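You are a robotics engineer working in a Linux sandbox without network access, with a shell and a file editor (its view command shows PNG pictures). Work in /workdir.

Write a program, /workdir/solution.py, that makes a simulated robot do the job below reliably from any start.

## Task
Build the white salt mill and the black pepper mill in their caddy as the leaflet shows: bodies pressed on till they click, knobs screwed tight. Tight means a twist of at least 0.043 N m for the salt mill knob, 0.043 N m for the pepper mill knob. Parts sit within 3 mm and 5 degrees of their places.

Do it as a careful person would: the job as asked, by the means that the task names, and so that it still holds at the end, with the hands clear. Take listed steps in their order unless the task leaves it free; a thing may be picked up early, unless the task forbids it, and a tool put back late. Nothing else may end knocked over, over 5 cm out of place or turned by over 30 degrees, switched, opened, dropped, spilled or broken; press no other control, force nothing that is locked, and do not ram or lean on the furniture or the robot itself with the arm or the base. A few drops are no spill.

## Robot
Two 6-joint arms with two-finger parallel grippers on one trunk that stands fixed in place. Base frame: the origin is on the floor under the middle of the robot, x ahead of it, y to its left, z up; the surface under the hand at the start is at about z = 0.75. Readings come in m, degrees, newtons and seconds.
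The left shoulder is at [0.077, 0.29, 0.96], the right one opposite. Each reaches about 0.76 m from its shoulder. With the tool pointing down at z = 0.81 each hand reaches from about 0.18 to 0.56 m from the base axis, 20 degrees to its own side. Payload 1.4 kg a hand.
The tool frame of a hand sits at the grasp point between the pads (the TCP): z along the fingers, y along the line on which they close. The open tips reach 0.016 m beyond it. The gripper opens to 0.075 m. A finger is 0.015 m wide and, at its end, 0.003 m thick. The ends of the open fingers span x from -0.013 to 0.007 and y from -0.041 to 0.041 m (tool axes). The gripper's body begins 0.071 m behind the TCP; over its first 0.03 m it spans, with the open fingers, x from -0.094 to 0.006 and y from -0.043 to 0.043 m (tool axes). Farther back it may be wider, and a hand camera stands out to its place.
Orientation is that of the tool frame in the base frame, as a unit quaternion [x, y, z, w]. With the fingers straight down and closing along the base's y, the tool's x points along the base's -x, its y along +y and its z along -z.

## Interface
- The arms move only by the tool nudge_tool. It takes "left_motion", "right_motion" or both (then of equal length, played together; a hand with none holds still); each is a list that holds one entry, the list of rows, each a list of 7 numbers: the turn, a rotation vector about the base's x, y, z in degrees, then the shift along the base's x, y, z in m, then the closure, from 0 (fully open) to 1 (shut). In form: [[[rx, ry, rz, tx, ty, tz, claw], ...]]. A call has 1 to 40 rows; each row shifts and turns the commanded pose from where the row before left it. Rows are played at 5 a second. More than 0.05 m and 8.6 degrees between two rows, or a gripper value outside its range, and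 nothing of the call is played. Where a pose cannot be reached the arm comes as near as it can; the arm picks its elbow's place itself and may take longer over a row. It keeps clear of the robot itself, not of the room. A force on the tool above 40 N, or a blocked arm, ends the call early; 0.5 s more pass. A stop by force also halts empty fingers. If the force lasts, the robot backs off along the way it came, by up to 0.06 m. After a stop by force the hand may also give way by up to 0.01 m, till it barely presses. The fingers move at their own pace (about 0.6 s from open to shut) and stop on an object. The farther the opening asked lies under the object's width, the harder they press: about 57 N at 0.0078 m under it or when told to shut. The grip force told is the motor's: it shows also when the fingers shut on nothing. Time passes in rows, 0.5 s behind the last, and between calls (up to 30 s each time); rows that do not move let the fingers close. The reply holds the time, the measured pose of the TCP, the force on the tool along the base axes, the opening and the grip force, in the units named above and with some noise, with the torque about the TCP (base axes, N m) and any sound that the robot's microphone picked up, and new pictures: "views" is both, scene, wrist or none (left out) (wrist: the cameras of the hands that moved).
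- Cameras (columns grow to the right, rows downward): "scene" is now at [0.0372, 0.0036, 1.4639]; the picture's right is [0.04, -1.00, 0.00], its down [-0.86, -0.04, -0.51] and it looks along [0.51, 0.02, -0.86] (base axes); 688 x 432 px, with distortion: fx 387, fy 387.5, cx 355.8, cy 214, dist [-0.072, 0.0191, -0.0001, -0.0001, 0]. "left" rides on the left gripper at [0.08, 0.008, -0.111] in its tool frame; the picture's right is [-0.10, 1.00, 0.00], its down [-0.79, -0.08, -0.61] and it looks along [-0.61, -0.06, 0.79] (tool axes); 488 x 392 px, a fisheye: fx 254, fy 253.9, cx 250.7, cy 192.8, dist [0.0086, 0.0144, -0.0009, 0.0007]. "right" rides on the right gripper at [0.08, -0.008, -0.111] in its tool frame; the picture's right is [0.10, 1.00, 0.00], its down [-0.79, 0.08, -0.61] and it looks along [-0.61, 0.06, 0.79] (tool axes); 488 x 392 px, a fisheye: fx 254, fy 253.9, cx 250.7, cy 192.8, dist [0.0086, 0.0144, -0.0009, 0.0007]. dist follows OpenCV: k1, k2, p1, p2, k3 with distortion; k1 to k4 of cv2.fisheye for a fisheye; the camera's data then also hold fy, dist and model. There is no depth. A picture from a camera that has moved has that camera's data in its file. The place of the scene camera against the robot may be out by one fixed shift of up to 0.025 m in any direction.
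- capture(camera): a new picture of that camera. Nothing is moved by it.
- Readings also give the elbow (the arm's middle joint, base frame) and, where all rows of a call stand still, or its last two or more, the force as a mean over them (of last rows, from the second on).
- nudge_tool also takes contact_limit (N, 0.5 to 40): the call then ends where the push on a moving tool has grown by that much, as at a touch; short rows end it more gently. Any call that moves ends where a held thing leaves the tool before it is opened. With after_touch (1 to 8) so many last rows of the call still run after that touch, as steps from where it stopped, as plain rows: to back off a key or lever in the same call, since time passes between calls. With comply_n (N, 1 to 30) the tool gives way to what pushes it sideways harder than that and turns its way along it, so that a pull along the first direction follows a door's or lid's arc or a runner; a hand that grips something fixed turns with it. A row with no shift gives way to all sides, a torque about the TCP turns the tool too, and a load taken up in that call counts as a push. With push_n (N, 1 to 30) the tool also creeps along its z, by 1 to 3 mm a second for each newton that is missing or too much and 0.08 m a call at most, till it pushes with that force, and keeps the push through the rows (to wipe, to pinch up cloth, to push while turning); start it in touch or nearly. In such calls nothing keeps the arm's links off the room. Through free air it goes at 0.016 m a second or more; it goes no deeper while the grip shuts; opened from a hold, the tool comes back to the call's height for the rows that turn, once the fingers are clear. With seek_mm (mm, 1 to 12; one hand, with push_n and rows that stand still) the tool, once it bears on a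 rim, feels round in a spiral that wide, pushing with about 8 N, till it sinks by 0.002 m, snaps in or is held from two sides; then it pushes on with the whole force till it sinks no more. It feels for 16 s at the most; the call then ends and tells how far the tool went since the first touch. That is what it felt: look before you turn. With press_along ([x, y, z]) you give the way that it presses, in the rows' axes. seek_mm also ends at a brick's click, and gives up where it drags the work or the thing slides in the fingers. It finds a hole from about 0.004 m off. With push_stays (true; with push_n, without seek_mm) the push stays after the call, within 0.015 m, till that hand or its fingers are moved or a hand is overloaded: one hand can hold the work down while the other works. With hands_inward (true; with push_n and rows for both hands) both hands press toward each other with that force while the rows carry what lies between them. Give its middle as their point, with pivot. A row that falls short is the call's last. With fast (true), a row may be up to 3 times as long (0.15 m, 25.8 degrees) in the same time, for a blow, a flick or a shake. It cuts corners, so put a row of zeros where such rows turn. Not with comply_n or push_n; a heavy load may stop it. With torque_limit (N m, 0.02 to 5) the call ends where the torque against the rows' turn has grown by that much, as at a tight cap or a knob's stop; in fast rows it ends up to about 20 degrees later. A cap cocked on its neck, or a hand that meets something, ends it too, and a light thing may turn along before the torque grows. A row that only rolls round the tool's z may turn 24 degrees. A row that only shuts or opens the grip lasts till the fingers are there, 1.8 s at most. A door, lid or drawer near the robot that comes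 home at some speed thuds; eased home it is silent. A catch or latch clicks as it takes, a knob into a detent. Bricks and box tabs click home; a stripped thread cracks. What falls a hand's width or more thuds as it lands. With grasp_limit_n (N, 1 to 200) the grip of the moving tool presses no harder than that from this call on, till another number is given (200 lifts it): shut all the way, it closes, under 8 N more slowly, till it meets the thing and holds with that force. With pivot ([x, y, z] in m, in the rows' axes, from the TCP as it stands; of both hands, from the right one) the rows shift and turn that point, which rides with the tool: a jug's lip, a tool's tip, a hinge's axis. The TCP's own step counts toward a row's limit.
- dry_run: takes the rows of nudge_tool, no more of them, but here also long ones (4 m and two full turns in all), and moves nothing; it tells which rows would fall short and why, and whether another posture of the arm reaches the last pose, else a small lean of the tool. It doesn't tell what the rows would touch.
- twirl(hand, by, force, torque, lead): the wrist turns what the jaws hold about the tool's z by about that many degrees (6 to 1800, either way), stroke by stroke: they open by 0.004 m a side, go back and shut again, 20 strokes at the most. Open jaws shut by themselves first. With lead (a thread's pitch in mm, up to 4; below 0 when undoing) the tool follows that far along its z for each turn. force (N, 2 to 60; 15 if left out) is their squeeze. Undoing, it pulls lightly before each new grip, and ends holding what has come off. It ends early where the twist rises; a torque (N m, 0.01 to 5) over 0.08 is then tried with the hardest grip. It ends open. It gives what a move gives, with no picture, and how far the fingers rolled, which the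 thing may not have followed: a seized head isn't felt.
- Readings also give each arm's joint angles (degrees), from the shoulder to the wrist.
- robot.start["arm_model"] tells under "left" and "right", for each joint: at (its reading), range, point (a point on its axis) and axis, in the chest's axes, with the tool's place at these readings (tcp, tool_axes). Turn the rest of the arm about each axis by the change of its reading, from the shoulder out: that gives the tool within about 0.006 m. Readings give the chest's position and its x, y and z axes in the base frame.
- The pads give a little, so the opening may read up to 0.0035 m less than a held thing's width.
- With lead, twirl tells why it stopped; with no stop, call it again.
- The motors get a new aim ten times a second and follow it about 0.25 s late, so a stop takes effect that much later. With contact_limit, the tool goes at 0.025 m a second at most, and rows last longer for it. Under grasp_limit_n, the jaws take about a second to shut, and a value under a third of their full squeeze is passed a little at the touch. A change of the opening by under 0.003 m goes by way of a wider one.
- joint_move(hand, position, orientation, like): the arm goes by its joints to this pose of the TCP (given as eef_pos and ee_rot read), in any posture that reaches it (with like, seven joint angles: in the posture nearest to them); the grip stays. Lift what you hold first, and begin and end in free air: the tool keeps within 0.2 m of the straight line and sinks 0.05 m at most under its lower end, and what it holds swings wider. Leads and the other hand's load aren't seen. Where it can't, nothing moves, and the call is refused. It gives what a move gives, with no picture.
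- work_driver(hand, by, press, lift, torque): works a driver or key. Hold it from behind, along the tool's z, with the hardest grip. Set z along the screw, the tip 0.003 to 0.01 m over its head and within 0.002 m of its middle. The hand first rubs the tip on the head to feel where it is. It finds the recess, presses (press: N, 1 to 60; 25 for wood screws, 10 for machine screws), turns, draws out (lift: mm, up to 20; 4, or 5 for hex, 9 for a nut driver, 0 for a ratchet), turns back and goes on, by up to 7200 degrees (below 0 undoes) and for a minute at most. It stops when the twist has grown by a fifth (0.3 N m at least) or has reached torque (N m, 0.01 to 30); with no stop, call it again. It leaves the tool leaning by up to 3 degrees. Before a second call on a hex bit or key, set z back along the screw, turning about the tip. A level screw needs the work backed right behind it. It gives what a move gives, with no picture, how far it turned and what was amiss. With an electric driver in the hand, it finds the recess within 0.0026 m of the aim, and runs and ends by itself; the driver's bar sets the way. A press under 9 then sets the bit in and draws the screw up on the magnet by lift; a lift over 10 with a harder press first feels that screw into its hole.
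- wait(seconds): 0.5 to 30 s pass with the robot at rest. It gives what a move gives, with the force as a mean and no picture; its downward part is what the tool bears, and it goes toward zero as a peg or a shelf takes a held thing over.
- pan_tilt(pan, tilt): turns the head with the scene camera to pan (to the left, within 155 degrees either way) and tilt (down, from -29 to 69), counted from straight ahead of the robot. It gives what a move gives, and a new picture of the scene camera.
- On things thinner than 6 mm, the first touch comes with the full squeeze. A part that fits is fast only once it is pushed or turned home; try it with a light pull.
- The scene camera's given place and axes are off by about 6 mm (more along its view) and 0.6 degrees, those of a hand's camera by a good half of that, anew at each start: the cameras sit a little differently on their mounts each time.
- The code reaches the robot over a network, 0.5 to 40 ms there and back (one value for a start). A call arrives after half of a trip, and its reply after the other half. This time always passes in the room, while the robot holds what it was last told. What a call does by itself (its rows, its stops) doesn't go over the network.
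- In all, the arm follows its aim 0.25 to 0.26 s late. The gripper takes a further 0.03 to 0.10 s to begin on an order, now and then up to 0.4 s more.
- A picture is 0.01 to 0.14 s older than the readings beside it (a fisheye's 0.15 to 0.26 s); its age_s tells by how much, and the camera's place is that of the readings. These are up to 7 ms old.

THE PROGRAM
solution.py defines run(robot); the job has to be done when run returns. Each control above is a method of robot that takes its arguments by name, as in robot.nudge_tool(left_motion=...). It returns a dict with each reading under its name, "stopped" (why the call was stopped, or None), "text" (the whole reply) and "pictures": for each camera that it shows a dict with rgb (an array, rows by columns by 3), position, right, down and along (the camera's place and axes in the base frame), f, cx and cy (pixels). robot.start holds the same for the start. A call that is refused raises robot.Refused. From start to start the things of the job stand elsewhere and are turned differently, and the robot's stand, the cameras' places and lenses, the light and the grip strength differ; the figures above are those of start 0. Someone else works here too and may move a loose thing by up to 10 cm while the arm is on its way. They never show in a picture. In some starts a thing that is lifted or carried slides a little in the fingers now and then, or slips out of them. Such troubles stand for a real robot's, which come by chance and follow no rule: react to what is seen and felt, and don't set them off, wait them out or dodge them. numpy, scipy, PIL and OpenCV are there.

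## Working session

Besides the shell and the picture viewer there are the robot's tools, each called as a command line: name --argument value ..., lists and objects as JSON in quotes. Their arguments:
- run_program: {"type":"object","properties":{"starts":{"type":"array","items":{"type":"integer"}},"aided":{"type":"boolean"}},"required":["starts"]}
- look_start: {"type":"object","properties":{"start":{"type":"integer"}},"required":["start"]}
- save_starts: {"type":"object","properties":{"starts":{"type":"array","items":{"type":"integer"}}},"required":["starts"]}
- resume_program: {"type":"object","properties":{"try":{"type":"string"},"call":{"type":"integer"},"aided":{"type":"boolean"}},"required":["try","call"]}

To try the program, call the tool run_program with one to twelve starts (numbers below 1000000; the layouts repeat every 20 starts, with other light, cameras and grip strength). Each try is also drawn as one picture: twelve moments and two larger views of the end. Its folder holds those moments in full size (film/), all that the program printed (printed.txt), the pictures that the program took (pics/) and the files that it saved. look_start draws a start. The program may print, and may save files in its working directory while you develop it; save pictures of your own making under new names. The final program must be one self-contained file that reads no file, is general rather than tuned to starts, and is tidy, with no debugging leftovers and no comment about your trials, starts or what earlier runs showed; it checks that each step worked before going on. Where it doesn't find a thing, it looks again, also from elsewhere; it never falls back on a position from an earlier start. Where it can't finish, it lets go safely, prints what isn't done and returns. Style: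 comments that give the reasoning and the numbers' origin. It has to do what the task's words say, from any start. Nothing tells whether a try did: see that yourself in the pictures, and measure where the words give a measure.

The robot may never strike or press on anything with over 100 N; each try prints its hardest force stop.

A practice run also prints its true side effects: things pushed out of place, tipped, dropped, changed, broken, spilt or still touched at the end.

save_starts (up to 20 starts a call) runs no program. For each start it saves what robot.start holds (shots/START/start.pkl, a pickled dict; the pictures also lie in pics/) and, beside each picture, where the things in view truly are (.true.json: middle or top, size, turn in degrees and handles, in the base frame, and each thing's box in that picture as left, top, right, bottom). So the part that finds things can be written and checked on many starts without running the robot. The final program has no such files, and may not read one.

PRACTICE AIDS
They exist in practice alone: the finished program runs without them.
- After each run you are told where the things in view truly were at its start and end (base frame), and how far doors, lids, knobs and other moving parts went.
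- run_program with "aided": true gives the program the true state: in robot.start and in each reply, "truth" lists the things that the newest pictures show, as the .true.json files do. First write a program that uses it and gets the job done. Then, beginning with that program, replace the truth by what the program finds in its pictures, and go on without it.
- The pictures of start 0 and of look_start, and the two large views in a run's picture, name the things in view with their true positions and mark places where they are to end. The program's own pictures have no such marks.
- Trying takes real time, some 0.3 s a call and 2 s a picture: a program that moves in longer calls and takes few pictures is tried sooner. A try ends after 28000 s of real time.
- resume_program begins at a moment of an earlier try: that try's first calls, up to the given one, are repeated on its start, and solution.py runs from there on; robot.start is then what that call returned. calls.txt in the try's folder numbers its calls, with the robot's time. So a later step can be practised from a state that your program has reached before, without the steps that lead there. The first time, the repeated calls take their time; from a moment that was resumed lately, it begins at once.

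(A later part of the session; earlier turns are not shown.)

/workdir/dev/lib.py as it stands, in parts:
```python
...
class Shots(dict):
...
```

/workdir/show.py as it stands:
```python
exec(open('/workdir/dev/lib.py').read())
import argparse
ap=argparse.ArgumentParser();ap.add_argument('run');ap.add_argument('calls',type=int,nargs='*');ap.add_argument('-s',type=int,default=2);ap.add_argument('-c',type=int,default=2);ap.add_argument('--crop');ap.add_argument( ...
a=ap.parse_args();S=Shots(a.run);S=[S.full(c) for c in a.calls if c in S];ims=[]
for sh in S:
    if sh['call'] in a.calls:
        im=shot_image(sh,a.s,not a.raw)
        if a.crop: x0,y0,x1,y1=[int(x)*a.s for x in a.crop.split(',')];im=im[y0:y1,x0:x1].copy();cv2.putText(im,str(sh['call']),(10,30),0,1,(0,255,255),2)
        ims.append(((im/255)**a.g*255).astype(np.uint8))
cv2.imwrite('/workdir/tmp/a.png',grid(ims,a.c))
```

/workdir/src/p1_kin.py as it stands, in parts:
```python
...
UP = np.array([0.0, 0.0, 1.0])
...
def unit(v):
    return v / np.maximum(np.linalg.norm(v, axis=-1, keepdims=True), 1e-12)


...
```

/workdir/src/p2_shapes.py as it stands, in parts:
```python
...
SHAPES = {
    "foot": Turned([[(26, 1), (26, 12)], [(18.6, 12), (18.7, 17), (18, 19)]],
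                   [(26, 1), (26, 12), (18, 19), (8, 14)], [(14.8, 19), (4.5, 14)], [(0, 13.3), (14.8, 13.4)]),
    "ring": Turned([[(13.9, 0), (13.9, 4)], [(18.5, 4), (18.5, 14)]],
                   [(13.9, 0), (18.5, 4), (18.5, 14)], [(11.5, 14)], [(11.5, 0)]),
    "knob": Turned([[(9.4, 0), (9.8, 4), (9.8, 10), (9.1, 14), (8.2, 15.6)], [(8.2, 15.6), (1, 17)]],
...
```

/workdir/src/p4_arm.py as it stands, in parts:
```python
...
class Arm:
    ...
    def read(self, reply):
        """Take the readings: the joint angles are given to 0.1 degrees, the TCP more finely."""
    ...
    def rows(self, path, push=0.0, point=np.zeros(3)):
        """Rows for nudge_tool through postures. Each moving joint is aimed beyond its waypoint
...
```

```bash
cd /workdir && sed -n 330,392p runs/020_start2/log.txt | cut -c1-210
```

```text
 look 246 r [-0.3 -2.3 -1.6] [-0.1  0.2 -0.2] lag0.3 w70.7 cpu0.3 phe:55 | pepper head err [ 0.3 -0.9  0. ] tilt 0/0.0
 look 247 r [-0.2 -1.  -0. ] [-0.   0.1 -0. ] lag0.5 w70.7 cpu0.5 phe:47 | pepper head err [ 0.3 -0.9  0. ] tilt 0/0.0
  steer 3 [0.3 0.  0.1] [0.6 0.3 0.2]
 look 252 r [-0.4  0.7 -0.2] [0.  0.  0.1] lag0.8 w46.4 cpu0.3 phe:52 | pepper head err [ 0.8 -0.1  0.3] tilt 1/1.0 inhand [0.1 0.6 8.7]
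carry(right) [252 t593]
 look 253 r [ 0.  -0.4  0.7] [-0.  -0.1  0. ] lag0.3 w46.4 cpu0.8 phe:59 | pepper head err [0.3 1.8 0.7] tilt 1/0.4 inhand [ 0.8 -0.3  8.9] rel [  0.   -1.  152.5]
enter(right) [253 t598]
 look 254 r [-0.1  0.1 -0.4] [0. 0. 0.] lag0.8 w46.3 cpu0.5 sfo:32 phe:59 | pepper head err [0.6 1.4 0.7] tilt 1/0.4 inhand [0.5 0.1 9.4] rel [ -2.    0.  146.5]
  steer 4 [ 0.1 -0.1  1. ] [-0.5  0.   0.6]
nod(right) [258 t604]
 look 259 r [ 0.3  0.  -0.5] [-0. -0.  0.] lag-0.2 w46.3 cpu0.6 phe:60 | pepper head err [0.3 2.  0.6] tilt 2/2.0 inhand [ 0.5 -0.4  9.3] rel [ -1.   -1.  129.5]
 look 260 r [-0.   0.5 -0.1] [ 0.1 -0.   0.1] lag0.2 w46.4 cpu0.6 psh:37 phe:60 | pepper head err [ 0.4  3.  -0.1] tilt 1/0.0 inhand [ 0.8 -0.8  8.4] rel [ -1.   -1.  112.5]
enter(right) [260 t609]
 look 261 r [ 0.7 -0.4  0.5] [ 0.1 -0.1 -0.1] lag0.1 w46.4 cpu0.6 psh:19 phe:56 | pepper head err [ 1.1  3.  -0.2] tilt 1/0.5 inhand [ 1.  -0.2  8.2] rel [  0.   -2.  109.5]
  steer 1 [-0.3 -0.2 -0.8] [-0.3  0.1  0.1]
nod(right) [262 t613]
 look 263 r [-0.1 -0.3 -0.5] [-0.   0.1 -0. ] lag0.5 w46.4 cpu0.5 psh:22 phe:59 | pepper head err [ 0.4  3.6 -0.3] tilt 1/0.6 inhand [ 1.1 -1.2  8. ] rel [ -1.   -3.  100.5]
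nod(right) [263 t614]
 look 264 r [-0.1 -0.3 -0.2] [-0.   0.1 -0.1] lag0.4 w46.4 cpu0.5 psh:25 phe:57 | pepper head err [0.6 3.2 0.1] tilt 1/0.5 inhand [ 1.1 -0.8  8.5] rel [ -2.   -4.  102.5]
  steer 4 [-0.7  0.7  0.7] [-0.4 -0.6  1.8]
nod(right) [268 t621]
 look 269 r [ 0.2 -0.1  0.3] [ 0. -0. -0.] lag0.7 w46.3 cpu0.6 psh:14 phe:58 | pepper head err [ 0.6  3.5 -0.1] tilt 1/0.5 inhand [ 1.3 -0.8  8.1] rel [ -3.   -4.  100.5]
nod(right) [269 t622]
 look 270 r [-0.   0.  -0.3] [ 0.  0. -0.] lag0.4 w46.3 cpu0.5 sfo:32 psh:25 phe:57 | pepper head err [ 0.8  3.4 -0.2] tilt 1/0.6 inhand [ 1.2 -0.6  8.1] rel [ -4.   -4.  102.5]
  steer 4 [0.1 0.6 1.2] [-0.2 -0.  -1.4]
nod(right) [274 t629]
 look 275 r [ 0.3 -0.1 -0.2] [ 0.  -0.  -0.1] lag0.6 w46.3 cpu0.6 psh:25 phe:58 | pepper head err [ 0.9  3.  -0.2] tilt 1/0.5 inhand [ 1.  -0.5  8.3] rel [ -2.   -5.  100.5]
nod(right) [275 t631]
 look 276 r [ 0.1 -0.2 -0.3] [ 0.  0. -0.] lag0.2 w46.3 cpu0.7 psh:12 phe:58 | pepper head err [ 0.4  3.1 -0.1] tilt 1/0.2 inhand [ 0.9 -1.   8.4] rel [ -1.   -5.  105.5]
  steer 4 [-0.5  0.2 -0.9] [-1.1 -0.1 -1. ]
nod(right) [280 t637]
 look 281 r [ 0.4 -0.1  0.2] [ 0.  -0.  -0.1] lag0.5 w46.3 cpu0.6 sfo:28 psh:21 phe:58 | pepper head err [ 0.7  3.7 -0.3] tilt 0/1.1 inhand [ 1.4 -1.   7.9] rel [ -2.   -7.  100.5]
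nod(right) [281 t639]
 look 282 r [-0.2 -0.1 -0.3] [-0.   0.1 -0. ] lag0.3 w46.3 cpu0.6 sfo:35 psh:25 phe:57 | pepper head err [ 1.1  3.  -0. ] tilt 1/1.0 inhand [ 1.2 -0.3  8.4] rel [ -2.   -6.  104.5]
  steer 4 [0.4 0.3 0.4] [-0.8  0.1 -1.7]
nod(right) [286 t645]
 look 287 r [0.3 0.2 0.3] [ 0.  -0.1  0. ] lag0.4 w46.3 cpu0.6 sfo:38 psh:24 phe:58 | pepper head err [ 0.4  2.9 -0.1] tilt 0/0.9 inhand [ 0.8 -0.9  8.5] rel [ -2.   -5.  100.5]
nod(right) [287 t647]
 look 288 r [-0.2 -0.3 -0.3] [-0.   0.1 -0. ] lag0.5 w46.3 cpu0.6 psh:35 phe:57 | pepper head err [ 0.7  3.2 -0. ] tilt 0/0.8 inhand [ 1.2 -0.7  8.3] rel [ -2.   -6.  103.5]
  steer 1 [ 0.1 -0.1 -1.3] [-0.8  0.1 -1.8]
nod(right) [289 t650]
 look 290 r [-0.   0.3  0.1] [ 0.  -0.   0.1] lag0.6 w46.3 cpu0.6 psh:27 phe:58 | pepper head err [ 0.6  2.8 -0.2] tilt 0/0.8 inhand [ 0.8 -0.7  8.4] rel [ -2.   -6.  100.5]
nod(right) [290 t652]
 look 291 r [-0.3 -0.1 -0.4] [-0.   0.1 -0. ] lag0.5 w46.3 cpu0.5 sfo:32 phe:59 | pepper head err [0.5 2.7 0.3] tilt 0/0.8 inhand [ 1.  -0.7  8.9] rel [ -2.   -6.  102.5]
  steer 3 [ 0.  -0.1  1.3] [-1.3 -0.4 -0.8]
nod(right) [294 t657]
 look 295 r [-0.2  0.8  0.5] [ 0.1 -0.   0.1] lag0.3 w46.3 cpu0.6 psh:30 phe:58 | pepper head err [ 0.1  2.2 -0. ] tilt 0/1.2 inhand [ 0.3 -0.7  9. ] rel [ -2.   -6.  100.5]
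nod(right) [295 t659]
 look 296 r [-0.5  0.  -0.5] [-0.   0.1  0. ] lag0.1 w46.3 cpu0.6 psh:14 phe:56 | pepper head err [ 0.5  2.1 -0.1] tilt 1/1.1 inhand [ 0.4 -0.4  8.8] rel [ -2.   -6.  105.5]
  steer 2 [-0.1  0.3  0.2] [-0.6 -0.  -0.7]
nod(right) [298 t663]
 look 299 r [-0.   0.6  0.4] [ 0.1 -0.   0.1] lag0.5 w46.3 cpu0.5 psh:22 phe:61 | pepper head err [0.3 1.9 0. ] tilt 0/0.8 inhand [ 0.2 -0.4  9.1] rel [ -3.   -4.  100.5]
nod(right) [299 t665]
 look 300 r [-0.1 -0.  -0.1] [ 0.  0. -0.] lag0.3 w46.3 cpu0.6 psh:18 phe:60 | pepper head err [ 0.9  2.1 -0.4] tilt 1/0.5 inhand [ 0.3 -0.   8.4] rel [ -3.   -4.  105.5]
  steer 4 [-0.4  0.3 -0.9] [-1.   0.1 -1.6]
nod(right) [304 t671]
 look 305 r [ 0.3 -0.4  0. ] [-0.1 -0.1 -0. ] lag0.5 w46.3 cpu0.5 psh:22 phe:58 | pepper head err [ 0.6  2.2 -0.1] tilt 0/1.2 inhand [ 0.5 -0.3  8.7] rel [ -2.   -6.  100.5]
nod(right) [305 t673]
 look 306 r [-0.3 -0.2 -0.5] [-0.   0.1 -0. ] lag0.7 w46.3 cpu0.6 psh:37 phe:59 | pepper head err [0.5 1.9 0.6] tilt 0/1.2 inhand [ 0.7 -0.3  9.5] rel [ -2.   -6.  101.5]
SETBACK 306 the pepper head doesn't go in
back_off() [306 t675]
 look 308 r [0.1 0.2 0.4] [ 0.1 -0.  -0.1] lag0.2 w75.1 cpu0.8 sfo:35 psh:33 pbo:34 phe:70 | pepper head err [ 0.7  2.5 -0.8] tilt 0/1.0 rel [ -2.   -6.  100.5]
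rest(right) [308 t679]
```

```bash
cd /workdir && cat dev/exp4.py; cut -c1-330 runs/010_start4/printed.txt | grep -n -i -B3 -A6 "seek\|felt\|sank\|touch" | head -90
```

```text
def foot(s,mill):
    t=s.T[mill+' foot'];s.watch=[t];a,grip,spin,R0=s.plan(t,mill);s.take(a,t,grip,spin)
    g=lambda up:(lambda:s.upright(a,s.well(mill,up),R0))
    s.look(a,s.way_to(a,*g(.035)()))
    s.look(a,a.rows(a.line(*g(.011)(),step=.01)));s.steer(a,g(.010),1*MM)
    s.play(a,a.rows(a.line(*g(0.001)(),step=.003)))
    s.leave(a);t.attach(None,s.well(mill),np.eye(3),spread(np.array([1,1,.5]),0));t.home=mill;s.look(a,a.rows(a.line(a.pose()[0]+UP*.04,a.pose()[1])))
    print('  well',s.well(mill)*1000)
def shaft(s,mill,offs):
    t=s.T[mill+' shaft'];f=s.T[mill+' foot'];s.watch=[t];a,grip,spin,R0=s.plan(t,mill);s.take(a,t,grip,spin,60)
    g=lambda up,o=(0,0):(lambda:s.upright(a,f.pose()[0]+UP*up+np.r_[o,0]*MM,R0))
    s.look(a,s.way_to(a,*g(.045)()))
    for k,o in enumerate(offs):
        s.look(a,a.rows(a.line(*g(.020,o)(),step=.01)));s.lag(a);s.steer(a,g(.017,o),.7*MM)
        print('  over',o,(t.pose()[0]-f.pose()[0])*1000)
        s.special(a,a.still(2),push_n=4,seek_mm=4,press_along=[0,0,-1])
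        if k==0: s.dry(a)
        a.aim=a.read_pose
        s.look(a);print('  in',(t.pose()[0]-f.pose()[0])*1000,t.local()[0]*1000,turn_vector(t.local()[1])/DEG)
        if k<len(offs)-1: s.play(a,a.rows(a.line(a.pose()[0]+UP*.02,a.pose()[1],step=.006)));s.lag(a)
    s.mark(mill+' shaft in');s.watch=[t,f]
    s.leave(a,.022);s.belief.loosen(t.block,spread(0,2));t.home=mill;s.look(a);s.look(a,a.rows(a.line(a.pose()[0]+UP*.04,a.pose()[1],step=.015)))
    s.mark(mill+' shaft')
def run(robot):
    s=Lab(robot)
    try:
        s.begin();s.mark('begun')
        foot(s,'pepper');foot(s,'salt');s.mark('feet')
        shaft(s,'pepper',[(0,0),(2,0),(0,3),(0,0)]);shaft(s,'salt',[(0,0)])
    finally: s.save()
54-    lag  [-0.3  0.3  0.6 -1.1 -0.  -0.1] [ 1.7 -1.2 -2.7]
55-  steer 4 [-1.8 -0.9 -1.6]
56-  over (0, 0) [-2.4 -1.4 15.3]
57:   >> 48 None ['the right tool went since the first touch: [-0.0005, -0.0009, -0.0015]']
58-    moved [ 5.1  7.  -4.9] aim was [4.9 2.9 7.1] force [-1.1 -0.9  5.8] t 134.0
59-    dry every row is in reach
60- look 50 r [0.2 0.2 0.3] [ 0.2 -0.1 -0. ] lag-0.3 psh:76
61-    pepper shaft true [317.  -8. 839.] tilt 5 yaw -135.0 | err [-0.4 -0.1 -0.3] tilt 4.6 
62-    loosen pepper foot [1.  1.  0.9]
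63-  in [ 6.   9.2 11.3] [37.1 -0.  62.2] [160.4 -36.1 -51.9]
--
68-    lag  [-0.5 -0.7 -0.1  2.2 -0.   0.2] [-1.9 -7.3  1.5]
69-  steer 4 [ 2.8  6.  -4.7]
70-  over (2, 0) [ 5.4  7.1 12.5]
71:   >> 58 None ['the right tool went since the first touch: [0.0003, -0.0001, -0.0016]']
72-    moved [-1.6  2.4 -9.3] aim was [-0.7 -9.5  8.4] force [-1.1 -0.1  5.5] t 161.7
73- look 59 r [0.5 0.4 0.3] [ 0.2 -0.  -0.1] lag-0.2 pfo:43 psh:77
74-    pepper shaft true [318.  -7. 837.] tilt 3 yaw -134.0 | err [-0.1 -0.2 -0.4] tilt 2.2 
75-    loosen pepper foot [ 1.2  0.9 -3.8]
76-  in [5.2 9.1 8. ] [37.4 -0.1 61.6] [160.  -36.  -52.8]
77-    lag  [ 0.1 -0.6 -2.3 -1.4  0.8  0.1] [11.9 17.6 18.4]
--
82-    lag  [ 0.1  1.2 -1.6 -2.1  0.5 -0. ] [ 8.9 13.5  4. ]
83-  steer 4 [ -5.7 -10.   -8.3]
84-  over (0, 3) [-6.6 -9.6  8.5]
85:   >> 67 None ['the right tool went since the first touch: [-0.0008, -0.0014, -0.0003]']
86-    moved [-2.2 -0.1 -1. ] aim was [10.  13.5 11.6] force [-0.6 -0.3  5.8] t 187.5
87- look 68 r [0.6 0.3 1.1] [ 0.2 -0.  -0.2] lag-0.2 pfo:40 psh:77
88-    pepper shaft true [296. -42. 844.] tilt 2 yaw -136.0 | err [-0.4 -0.   0.6] tilt 1.5 
89-    loosen pepper foot [ -9.8 -18.1   0.1]
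90-  in [5.2 9.7 9. ] [37.5 -0.1 61.6] [160. -36. -53.]
91-    lag  [-0.1 -2.4 -1.3 -3.1  0.   0. ] [17.2 18.4 25.2]
--
95-    lag  [-0.8 -2.  -0.  -3.8  0.3  0.1] [16.  11.3 16.8]
96-  steer 4 [-2.1  0.4 -2. ]
97-  over (0, 0) [-3.1 -0.4 14.9]
98:   >> 76 None ['the right tool went since the first touch: [0.001, -0.0038, -0.0012]']
99-    moved [-0.1 -3.2 -1.1] aim was [ 4.3 -2.3  3.9] force [-0.3 -0.6  6.1] t 213.6
100- look 77 r [0.3 0.1 0.5] [ 0.1  0.1 -0.2] lag-0.3 pfo:36 psh:78
101-    pepper shaft true [275. -74. 838.] tilt 1 yaw -135.0 | err [-1.1  0.3 -0.1] tilt 1.2 
102-    loosen pepper foot [  2.  -11.1  -1.2]
103-  in [-5.4  7.7 15.3] [37.7 -0.1 61.5] [159.8 -36.  -53.4]
104-MARK pepper shaft in 77 214.6
--
127-    lag  [-0.3  1.  -0.  -0.7 -0.1  0.3] [-0.9 -2.7 -7.5]
128-  steer 4 [-1.   0.3 -0.9]
129-  over (0, 0) [-1.3  0.2 16.1]
130:   >> 96 None ['the left tool went since the first touch: [-0.0006, -0.0005, -0.0003]']
131-    moved [ 1.9 -1.7 -3.9] aim was [ 1.7 -3.7  3.1] force [-0.   0.3  5.1] t 264.5
132-    dry every row is in reach
133- look 98 l [-0.7 -0.7  0.4] [-0.1 -0.  -0.2] lag-0.3 cca:28 ssh:85
134-    salt shaft true [399. -21. 842.] tilt 4 yaw -136.0 | err [-0.6 -0.2  0.1] tilt 3.1 
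135-  in [ 3.6 -4.3 14.3] [14.1  0.1 70.2] [  88.6 -140.3  -12.1]
136-MARK salt shaft in 98 265.4
```

```bash
cd /workdir && cat > dev/relerr.py <<'E'
# error of the held part relative to its target, along / across the camera's level view direction
exec(open('/workdir/dev/lib.py').read())
from collections import defaultdict
pre=sys.argv[1];rows=defaultdict(list)
for d in sorted(glob.glob(f'/workdir/runs/{pre}_start*')):
    S=Shots(os.path.basename(d));cur=None
    for c,sh in S.items():
        n=sh['held']
        if not n: cur=None;continue
        mill,kind=n.split();T=sh['truth']
        tg='caddy' if kind=='foot' else mill+(' body' if kind in('head','knob') else ' foot')
        if n not in T or T[n]['call']!=c: continue
        def err(n):
            p,R=sh['things'][n];return (p+R[:,2]*SHAPES[n.split()[-1]].height/2-T[n]['centre'])*1000
        p,R=sh['things'][n];f=sh['things'][mill+' foot' if kind!='foot' else 'caddy'][0]
        if np.hypot(*(p-f)[:2])>(.05 if kind=='foot' else .01): continue
        ray=unit(p+R[:,2]*SHAPES[kind].height/2-sh['cam'][0]);h=unit(ray*[1,1,0]);B=np.array([h,np.cross(UP,h),UP])
        if cur is None: cur=[];rows[kind].append((d.split('start')[1],n,c,np.degrees(np.arcsin(-ray[2])),cur))
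        cur.append(np.r_[B@err(n),B@err(tg)])
for k,v in rows.items():
    print(k)
    for st,n,c,el,cur in v:
        m=np.mean(cur,0);print('  %2s %-6s %4d el%3.0f n%2d  part %s  target %s  rel %s'%(st,n.split()[0],c,el,len(cur),m[:3].round(1),m[3:].round(1),(m[:3]-m[3:]).round(1))) if k in sys.argv[2:] else 0
    M=np.array([np.mean(c[-1],0) for c in v]);print('  mean part',M[:,:3].mean(0),'target',M[:,3:].mean(0),'rel',(M[:,:3]-M[:,3:]).mean(0),'sd',(M[:,:3]-M[:,3:]).std(0))
E
OMP_NUM_THREADS=1 python3 dev/relerr.py 020 head knob body
```

```text
foot
  mean part [-0.74 -0.19  0.06] target [-0.53 -0.17 -0.1 ] rel [-0.2  -0.02  0.16] sd [0.86 0.31 0.76]
shaft
  mean part [ 0.1  -0.18 -0.25] target [-0.45 -0.33  0.24] rel [ 0.55  0.15 -0.49] sd [1.03 0.32 0.76]
ring
  mean part [ 0.46 -0.09  0.17] target [ 0.11 -0.    0.28] rel [ 0.35 -0.09 -0.11] sd [0.57 0.27 0.73]
spring
  mean part [-11.25  -3.84   7.13] target [-0.15  0.31  0.29] rel [-11.1   -4.15   6.84] sd [42.97 15.96 28.25]
body
   0 salt    159 el 42 n 5  part [-1.  -0.1  0.4]  target [-0.2 -0.1  0.3]  rel [-0.8 -0.1  0.1]
   0 pepper  179 el 42 n 5  part [-0.4  0.3  0.3]  target [-0.7 -0.3  0.3]  rel [ 0.2  0.6 -0. ]
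   2 salt    180 el 38 n 5  part [-0.9 -0.3  0. ]  target [ 0.1 -0.4  0.2]  rel [-0.9  0.1 -0.2]
   2 pepper  200 el 46 n 5  part [-0.5  0.2  0.1]  target [-0.1 -0.1  0.1]  rel [-0.4  0.3  0. ]
   3 salt    211 el 32 n 5  part [-0.3 -0.3  0.3]  target [-0.6 -0.1  0.1]  rel [ 0.3 -0.3  0.2]
   3 pepper  226 el 44 n 5  part [-0.2 -0.1 -0.2]  target [-1.  -0.5  0.1]  rel [ 0.8  0.4 -0.3]
   5 salt    169 el 45 n 5  part [-1.3  0.6  1. ]  target [-0.4  0.4  0.4]  rel [-1.   0.2  0.7]
   5 pepper  185 el 15 n 5  part [-0.4  0.2  0.3]  target [-0.2  0.3  0.2]  rel [-0.2 -0.1  0.1]
   6 salt    166 el 35 n 5  part [-0.9 -0.7 -0. ]  target [-0.7 -0.9  0.4]  rel [-0.2  0.2 -0.4]
   6 pepper  185 el 33 n21  part [-1.2 -0.2 -0.4]  target [-1.7  0.2  0.1]  rel [ 0.5 -0.4 -0.5]
   6 pepper  239 el 45 n 6  part [-1.3 -0.7  0.1]  target [  2.1  -0.4 -45.1]  rel [-3.4 -0.2 45.2]
   8 salt    190 el 36 n 7  part [-1.1 -0.2 -0.1]  target [-0.9 -0.2  0.4]  rel [-0.2  0.  -0.6]
   8 pepper  218 el 14 n21  part [-0.4  1.3 -0. ]  target [-2.   1.4  0. ]  rel [ 1.6 -0.  -0. ]
   8 pepper  279 el 33 n 6  part [-1.1 -0.2 -0.5]  target [-0.8 -1.   0. ]  rel [-0.3  0.8 -0.5]
   9 salt    220 el 50 n 5  part [-0.5 -0.4 -0.2]  target [-0.5 -0.6  0.4]  rel [ 0.1  0.2 -0.5]
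   9 pepper  241 el 47 n21  part [ 0.8  0.9 19.6]  target [-3.1  0.9 -0.2]  rel [ 3.9 -0.  19.9]
   9 pepper  309 el 50 n10  part [-0.7  0.6  0.6]  target [-3.2  0.3  0.1]  rel [2.5 0.3 0.5]
  mean part [-0.67  0.05  1.26] target [-0.82 -0.07 -2.48] rel [0.15 0.12 3.74] sd [ 1.51  0.31 11.38]
head
   0 salt    201 el 35 n10  part [1.7 0.1 0.1]  target [-0.8 -0.5  0.2]  rel [ 2.5  0.5 -0.1]
   0 salt    237 el 36 n 7  part [1.  0.5 0.5]  target [-1.3  0.1  0.3]  rel [2.2 0.4 0.2]
   0 pepper  260 el 37 n18  part [ 2.8  0.6 -0.3]  target [-0.1  0.7  0.1]  rel [ 2.9 -0.1 -0.3]
   2 salt    218 el 32 n10  part [1.4 0.8 0.4]  target [-0.6  0.8  0.2]  rel [ 2.  -0.1  0.2]
   2 pepper  253 el 22 n23  part [2.6 0.7 0. ]  target [-3.6  0.6 -0.4]  rel [6.3 0.1 0.4]
   2 pepper  317 el 44 n24  part [ 1.8  0.7 -0.3]  target [-5.2  1.4 -1. ]  rel [ 7.  -0.7  0.7]
   2 pepper  387 el 27 n23  part [2.2 0.9 0.3]  target [-6.2  1.8 -1.3]  rel [ 8.4 -0.9  1.6]
   2 pepper  457 el 42 n23  part [ 2.3  0.6 -0.6]  target [-4.7  0.9 -0.6]  rel [ 7.  -0.3  0. ]
   2 pepper  530 el 43 n24  part [ 2.4  0.4 -0.5]  target [-4.5  1.  -0.7]  rel [ 6.8 -0.5  0.2]
   3 salt    245 el 25 n26  part [ 2.7  0.1 -0.5]  target [-0.7 -0.1  0.4]  rel [ 3.4  0.2 -0.9]
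   3 salt    312 el 25 n25  part [-1.1 -0.   2.9]  target [-0.8 -0.1  0.4]  rel [-0.3  0.   2.5]
   3 salt    376 el 27 n25  part [ 2.1 -0.  -0.8]  target [-1.  -0.1  0.4]  rel [ 3.   0.1 -1.2]
   3 salt    446 el 25 n25  part [ 2.2  0.  -0.8]  target [-1.2 -0.   0.4]  rel [ 3.4  0.  -1.2]
   3 salt    511 el 26 n25  part [ 3.3  0.2 -1.3]  target [-1.4 -0.4  0.5]  rel [ 4.7  0.6 -1.7]
   5 salt    201 el 25 n26  part [ 2.3 -0.  -0.1]  target [-0.5 -0.2  0.1]  rel [ 2.8  0.2 -0.3]
   5 salt    265 el 42 n 8  part [ 1.9  0.4 -0.4]  target [-0.3  0.   0.2]  rel [ 2.3  0.4 -0.5]
   5 pepper  298 el 27 n11  part [1.9 0.1 0.1]  target [-0.5  0.  -0.2]  rel [2.4 0.1 0.3]
   8 salt    312 el 39 n 8  part [0.8 0.4 0.1]  target [-1.3 -0.1  0.2]  rel [ 2.   0.4 -0.1]
   8 pepper  342 el 24 n12  part [ 2.  -0.2 -0. ]  target [-1.3 -0.3 -0.1]  rel [3.3 0.1 0. ]
   9 salt    341 el 45 n 6  part [ 1.6 -0.4 -0.2]  target [-0.6 -0.3  0.5]  rel [ 2.2 -0.1 -0.8]
   9 pepper  359 el 46 n23  part [ 1.6  0.9 -0.3]  target [-2.   0.6  0.5]  rel [ 3.6  0.4 -0.7]
   9 pepper  421 el 47 n29  part [ 1.6  0.9 -0.1]  target [-2.3  0.3  0.6]  rel [ 3.8  0.6 -0.7]
   9 pepper  498 el 47 n25  part [1.4 1.  0. ]  target [-3.   0.8  0.8]  rel [ 4.4  0.2 -0.7]
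   9 pepper  563 el 46 n35  part [1.5 1.  0.2]  target [-3.1  0.7  0.9]  rel [ 4.6  0.2 -0.7]
   9 pepper  647 el 47 n25  part [1.5 1.  0.1]  target [-3.4  0.8  1. ]  rel [ 4.9  0.3 -0.9]
  mean part [ 1.82  0.43 -0.04] target [-2.01  0.34  0.14] rel [ 3.83  0.09 -0.19] sd [1.96 0.37 0.88]
knob
   0 salt    315 el 38 n 3  part [-0.9  0.2 -0.6]  target [-0.6 -0.9  0.2]  rel [-0.4  1.1 -0.8]
   0 pepper  332 el 39 n20  part [ 2.1  0.5 -2. ]  target [-2.7  0.7  0. ]  rel [ 4.7 -0.2 -2. ]
   0 pepper  389 el 37 n20  part [ 1.5  0.6 -1.8]  target [-4.   0.8 -0. ]  rel [ 5.5 -0.2 -1.8]
   5 salt    331 el 37 n 3  part [ 1.3  0.5 -1.3]  target [0.4 0.3 0.2]  rel [ 0.8  0.2 -1.5]
   5 pepper  348 el 34 n 3  part [ 0.6 -0.1 -0.6]  target [-0.2  0.3 -0.2]  rel [ 0.7 -0.5 -0.4]
   8 salt    383 el 22 n 3  part [-0.5  0.3 -0.1]  target [-0.8  0.3  0.2]  rel [ 0.3  0.  -0.3]
   8 pepper  397 el 17 n 3  part [ 0.3 -0.7 -0.6]  target [-0.1 -0.3  0. ]  rel [ 0.3 -0.4 -0.6]
  mean part [ 0.6   0.19 -1.  ] target [-1.14  0.17  0.06] rel [ 1.73  0.01 -1.06] sd [2.19 0.49 0.66]
```

```bash
cd /workdir && cat > dev/track.py <<'E'
exec(open('/workdir/dev/lib.py').read())
S=Shots(sys.argv[1]);a,b=int(sys.argv[2]),int(sys.argv[3]);names=[n.replace('_',' ') for n in sys.argv[4:]]
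np.set_printoptions(precision=1)
for c,sh in S.items():
    if a<=c<=b:
        out='%d %s'%(c,sh['hand'][0])
        for n in names:
            u=sh['truth'][n];p,R=sh['things'][n];e=(p+R[:,2]*SHAPES[n.split()[-1]].height/2-u['centre'])*1000
            out+=' | %s%s t%d y%d e%s s%d'%((np.array(u['centre'])*1000).round().astype(int),'' if u['call']==c else '?',u['tilt'],u['yaw'],e,100*sh['sup'].get(n,-.01))
        print(out)
E
python3 dev/track.py 020_start2 240 320 caddy pepper_foot pepper_body pepper_head | cut -c1-220
```

```text
242 r | [493 -43 759] t0 y-92 e[-0.9 -0.6 -0.1] s80 | [494 -87 770] t0 y-177 e[-0.1  0.5  0.3] s63 | [494 -87 817] t0 y-13 e[-0.3  0.3 -0.3] s73 | [ 649 -104  767] t0 y175 e[ 0.3 -0.9  0. ] s70
245 r | [493 -43 759] t0 y-92 e[-0.9 -0.3 -0.1] s72 | [494 -87 770] t0 y-177 e[-0.2  0.5  0.3] s-1 | [494 -87 817] t0 y-13 e[-0.3  0.4 -0.4] s76 | [ 649 -104  767] t0 y175 e[ 0.3 -0.9  0. ] s65
246 r | [493 -43 759] t0 y-92 e[-0.9 -0.4 -0.1] s95 | [494 -87 770] t0 y-177 e[-0.1  0.5  0.3] s-1 | [494 -87 817] t0 y-13 e[-0.3  0.4 -0.4] s-1 | [ 649 -104  767] t0 y175 e[ 0.3 -0.9  0. ] s55
247 r | [493 -43 759] t0 y-92 e[-0.8 -0.4 -0.1] s95 | [494 -87 770] t0 y-177 e[-0.1  0.5  0.3] s-1 | [494 -87 817] t0 y-13 e[-0.3  0.4 -0.4] s-1 | [ 649 -104  767] t0 y175 e[ 0.3 -0.9  0. ] s47
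252 r | [493 -43 759] t0 y-92 e[-0.8 -0.4 -0.1] s96 | [494 -87 770] t0 y-177 e[-0.1  0.5  0.3] s-1 | [494 -87 817] t0 y-13 e[-0.3  0.4 -0.4] s-1 | [ 647 -104  800] t1 y175 e[ 0.8 -0.1  0.3] s52
253 r | [493 -43 759] t0 y-92 e[-0.8 -0.3 -0.1] s82 | [494 -87 770] t0 y-177 e[-0.1  0.5  0.3] s65 | [494 -87 817] t0 y-13 e[-0.2  0.4 -0.4] s72 | [494 -88 930] t1 y-148 e[0.3 1.8 0.7] s59
254 r | [493 -43 759] t0 y-92 e[-0.8 -0.3 -0.1] s76 | [494 -87 770] t0 y-177 e[-0.1  0.5  0.3] s51 | [494 -87 817] t0 y-13 e[-0.2  0.4 -0.4] s68 | [492 -87 924] t1 y-148 e[0.6 1.4 0.7] s59
259 r | [493 -43 759] t0 y-92 e[-0.8 -0.3 -0.1] s80 | [494 -87 770] t0 y-177 e[-0.2  0.5  0.3] s56 | [494 -87 817] t0 y-13 e[-0.3  0.4 -0.4] s71 | [493 -88 907] t2 y-148 e[0.3 2.  0.6] s60
260 r | [493 -43 759] t0 y-92 e[-0.8 -0.2 -0.1] s76 | [494 -87 770] t0 y-177 e[-0.2  0.5  0.3] s50 | [494 -87 817] t0 y-13 e[-0.3  0.4 -0.4] s66 | [493 -88 890] t1 y-149 e[ 0.4  3.  -0.1] s60
261 r | [493 -43 759] t0 y-92 e[-0.8 -0.2 -0.1] s74 | [494 -87 770] t0 y-177 e[-0.2  0.5  0.3] s43 | [494 -87 817] t0 y-13 e[-0.3  0.3 -0.4] s69 | [494 -89 887] t1 y-149 e[ 1.1  3.  -0.2] s56
263 r | [493 -43 759] t0 y-92 e[-0.8 -0.2 -0.1] s74 | [495 -87 770] t0 y-177 e[-1.2  0.5  0.3] s45 | [495 -86 817] t0 y-13 e[-1.3 -0.7 -0.4] s58 | [494 -90 878] t1 y-149 e[ 0.4  3.6 -0.3] s59
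264 r | [493 -43 759] t0 y-92 e[-0.7  0.1 -0.1] s75 | [495 -86 770] t0 y-176 e[-1.7 -1.1  0.3] s54 | [495 -86 817] t0 y-13 e[-1.8 -1.2 -0.4] s54 | [493 -90 880] t1 y-149 e[0.6 3.2 0.1] s57
269 r | [493 -43 759] t0 y-92 e[-0.7  0.1 -0.1] s75 | [495 -86 770] t0 y-176 e[-1.7 -1.1  0.3] s52 | [495 -86 817] t0 y-13 e[-1.7 -1.3 -0.4] s55 | [492 -90 878] t1 y-147 e[ 0.6  3.5 -0.1] s58
270 r | [493 -43 759] t0 y-92 e[-0.6  0.2 -0.1] s74 | [495 -86 770] t0 y-176 e[-2.6 -3.5  0.3] s87 | [495 -86 817] t0 y-13 e[-2.7 -3.6 -0.4] s43 | [491 -90 880] t1 y-147 e[ 0.8  3.4 -0.2] s57
275 r | [493 -43 759] t0 y-92 e[-0.7  0.2 -0.1] s69 | [495 -86 770] t0 y-176 e[-2.7 -3.8  0.3] s90 | [495 -86 817] t0 y-13 e[-2.8 -3.9 -0.4] s46 | [493 -91 878] t1 y-150 e[ 0.9  3.  -0.2] s58
276 r | [493 -43 759] t0 y-92 e[-0.7  0.2 -0.1] s69 | [495 -86 770] t0 y-176 e[-2.9 -4.1  0.3] s92 | [495 -86 817] t0 y-13 e[-3.  -4.2 -0.4] s47 | [494 -91 883] t1 y-150 e[ 0.4  3.1 -0.1] s58
281 r | [493 -43 759] t0 y-92 e[-0.7  0.2 -0.1] s71 | [495 -86 770] t0 y-176 e[-2.9 -4.2  0.3] s90 | [495 -86 817] t0 y-13 e[-2.9 -4.3 -0.4] s48 | [493 -93 878] t0 y-150 e[ 0.7  3.7 -0.3] s58
282 r | [493 -43 759] t0 y-92 e[-0.6  0.1 -0.1] s70 | [495 -86 770] t0 y-176 e[-2.9 -4.3  0.3] s90 | [495 -86 817] t0 y-13 e[-2.9 -4.4 -0.4] s47 | [493 -92 882] t1 y-150 e[ 1.1  3.  -0. ] s57
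287 r | [493 -43 759] t0 y-92 e[-0.6  0.  -0.1] s67 | [495 -87 770] t0 y-176 e[-2.9 -3.3  0.3] s92 | [495 -87 817] t0 y-13 e[-2.9 -3.5 -0.4] s46 | [493 -92 878] t0 y-150 e[ 0.4  2.9 -0.1] s58
288 r | [493 -43 759] t0 y-92 e[-0.6  0.  -0.1] s69 | [495 -86 770] t0 y-176 e[-2.9 -4.3  0.3] s89 | [495 -86 817] t0 y-12 e[-3.  -4.5 -0.4] s48 | [493 -92 881] t0 y-150 e[ 0.7  3.2 -0. ] s57
290 r | [493 -43 759] t0 y-92 e[-0.6 -0.  -0.1] s70 | [495 -86 770] t0 y-176 e[-3.  -4.4  0.3] s91 | [495 -86 817] t0 y-12 e[-3.1 -4.5 -0.4] s48 | [493 -92 878] t0 y-151 e[ 0.6  2.8 -0.2] s58
291 r | [493 -43 759] t0 y-92 e[-0.7 -0.1 -0.1] s70 | [495 -86 770] t0 y-176 e[-3.1 -4.5  0.3] s93 | [495 -86 817] t0 y-12 e[-3.1 -4.7 -0.4] s47 | [493 -92 880] t0 y-151 e[0.5 2.7 0.3] s59
295 r | [493 -43 759] t0 y-92 e[-0.7 -0.2 -0.1] s69 | [495 -86 770] t0 y-176 e[-3.1 -4.7  0.3] s90 | [495 -86 817] t0 y-12 e[-3.2 -4.8 -0.4] s50 | [493 -92 878] t0 y-149 e[ 0.1  2.2 -0. ] s58
296 r | [493 -43 759] t0 y-92 e[-0.7 -0.3 -0.1] s72 | [495 -86 770] t0 y-176 e[-3.  -4.7  0.3] s90 | [495 -86 817] t0 y-12 e[-3.1 -4.9 -0.4] s50 | [493 -92 883] t1 y-149 e[ 0.5  2.1 -0.1] s56
299 r | [493 -43 759] t0 y-92 e[-0.7 -0.3 -0.1] s69 | [495 -86 770] t0 y-176 e[-3.1 -4.8  0.3] s91 | [495 -86 817] t0 y-12 e[-3.1 -4.9 -0.4] s48 | [492 -90 878] t0 y-149 e[0.3 1.9 0. ] s61
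300 r | [493 -43 759] t0 y-92 e[-0.7 -0.3 -0.1] s73 | [495 -86 770] t0 y-176 e[-3.1 -4.7  0.3] s90 | [495 -86 817] t0 y-12 e[-3.2 -4.8 -0.4] s46 | [492 -90 883] t1 y-149 e[ 0.9  2.1 -0.4] s60
305 r | [493 -43 759] t0 y-92 e[-0.7 -0.3 -0.1] s70 | [495 -86 770] t0 y-176 e[-3.1 -4.7  0.3] s89 | [495 -86 817] t0 y-12 e[-3.2 -4.8 -0.4] s49 | [493 -92 878] t0 y-150 e[ 0.6  2.2 -0.1] s58
306 r | [493 -43 759] t0 y-92 e[-0.7 -0.3 -0.1] s68 | [495 -86 770] t0 y-176 e[-3.1 -4.6  0.3] s88 | [495 -86 817] t0 y-12 e[-3.1 -4.7 -0.4] s51 | [493 -92 879] t0 y-150 e[0.5 1.9 0.6] s59
308 r | [493 -43 759] t0 y-92 e[-0.6 -0.3 -0.1] s80 | [495 -86 770] t0 y-176 e[-3.  -4.6  0.3] s-1 | [495 -86 817] t0 y-12 e[-3.1 -4.8 -0.4] s34 | [493 -92 878] t0 y-150 e[ 0.7  2.5 -0.8] s70
311 r | [493 -43 759] t0 y-92 e[-0.7 -0.3 -0.1] s71 | [495 -86 770] t0 y-176 e[-3.  -4.4  0.3] s52 | [495 -86 817] t0 y-12 e[-3.  -4.5 -0.4] s41 | [493 -92 878] t0 y-150 e[-0.   1.   0.6] s77
312 r | [493 -43 759] t0 y-92 e[-0.8 -0.3 -0.1] s72 | [495 -86 770] t0 y-176 e[-3.  -4.4  0.3] s59 | [495 -86 817] t0 y-12 e[-3.  -4.5 -0.4] s39 | [493 -92 878] t0 y-150 e[-0.1  0.7  0.9] s57
317 r | [493 -43 759] t0 y-92 e[-0.9 -0.3 -0.1] s83 | [495 -87 770] t0 y-176 e[-3.  -3.3  0.3] s61 | [494 -87 817] t0 y-12 e[-2.  -3.4 -0.4] s29 | [490 -92 912] t1 y-151 e[ 0.7  0.1 -0.2] s76
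318 r | [493 -43 759] t0 y-92 e[-0.9 -0.3 -0.1] s82 | [495 -87 770] t0 y-176 e[-2.9 -3.2  0.3] s75 | [495 -87 817] t0 y-12 e[-3.  -3.4 -0.4] s42 | [491 -92 934] t0 y-120 e[-0.1  0.9  0.8] s79
319 r | [493 -43 759] t0 y-92 e[-0.9 -0.3 -0.1] s80 | [495 -87 770] t0 y-176 e[-2.9 -3.2  0.3] s80 | [495 -87 817] t0 y-12 e[-2.9 -3.3 -0.4] s43 | [492 -90 922] t0 y-120 e[-0.3  0.8  1.6] s80
```

```bash
cd /workdir && python3 show.py 020_start2 253 261 281 317 -s 2 -c 2 --crop 70,60,430,392
```

```text
(no output)
```

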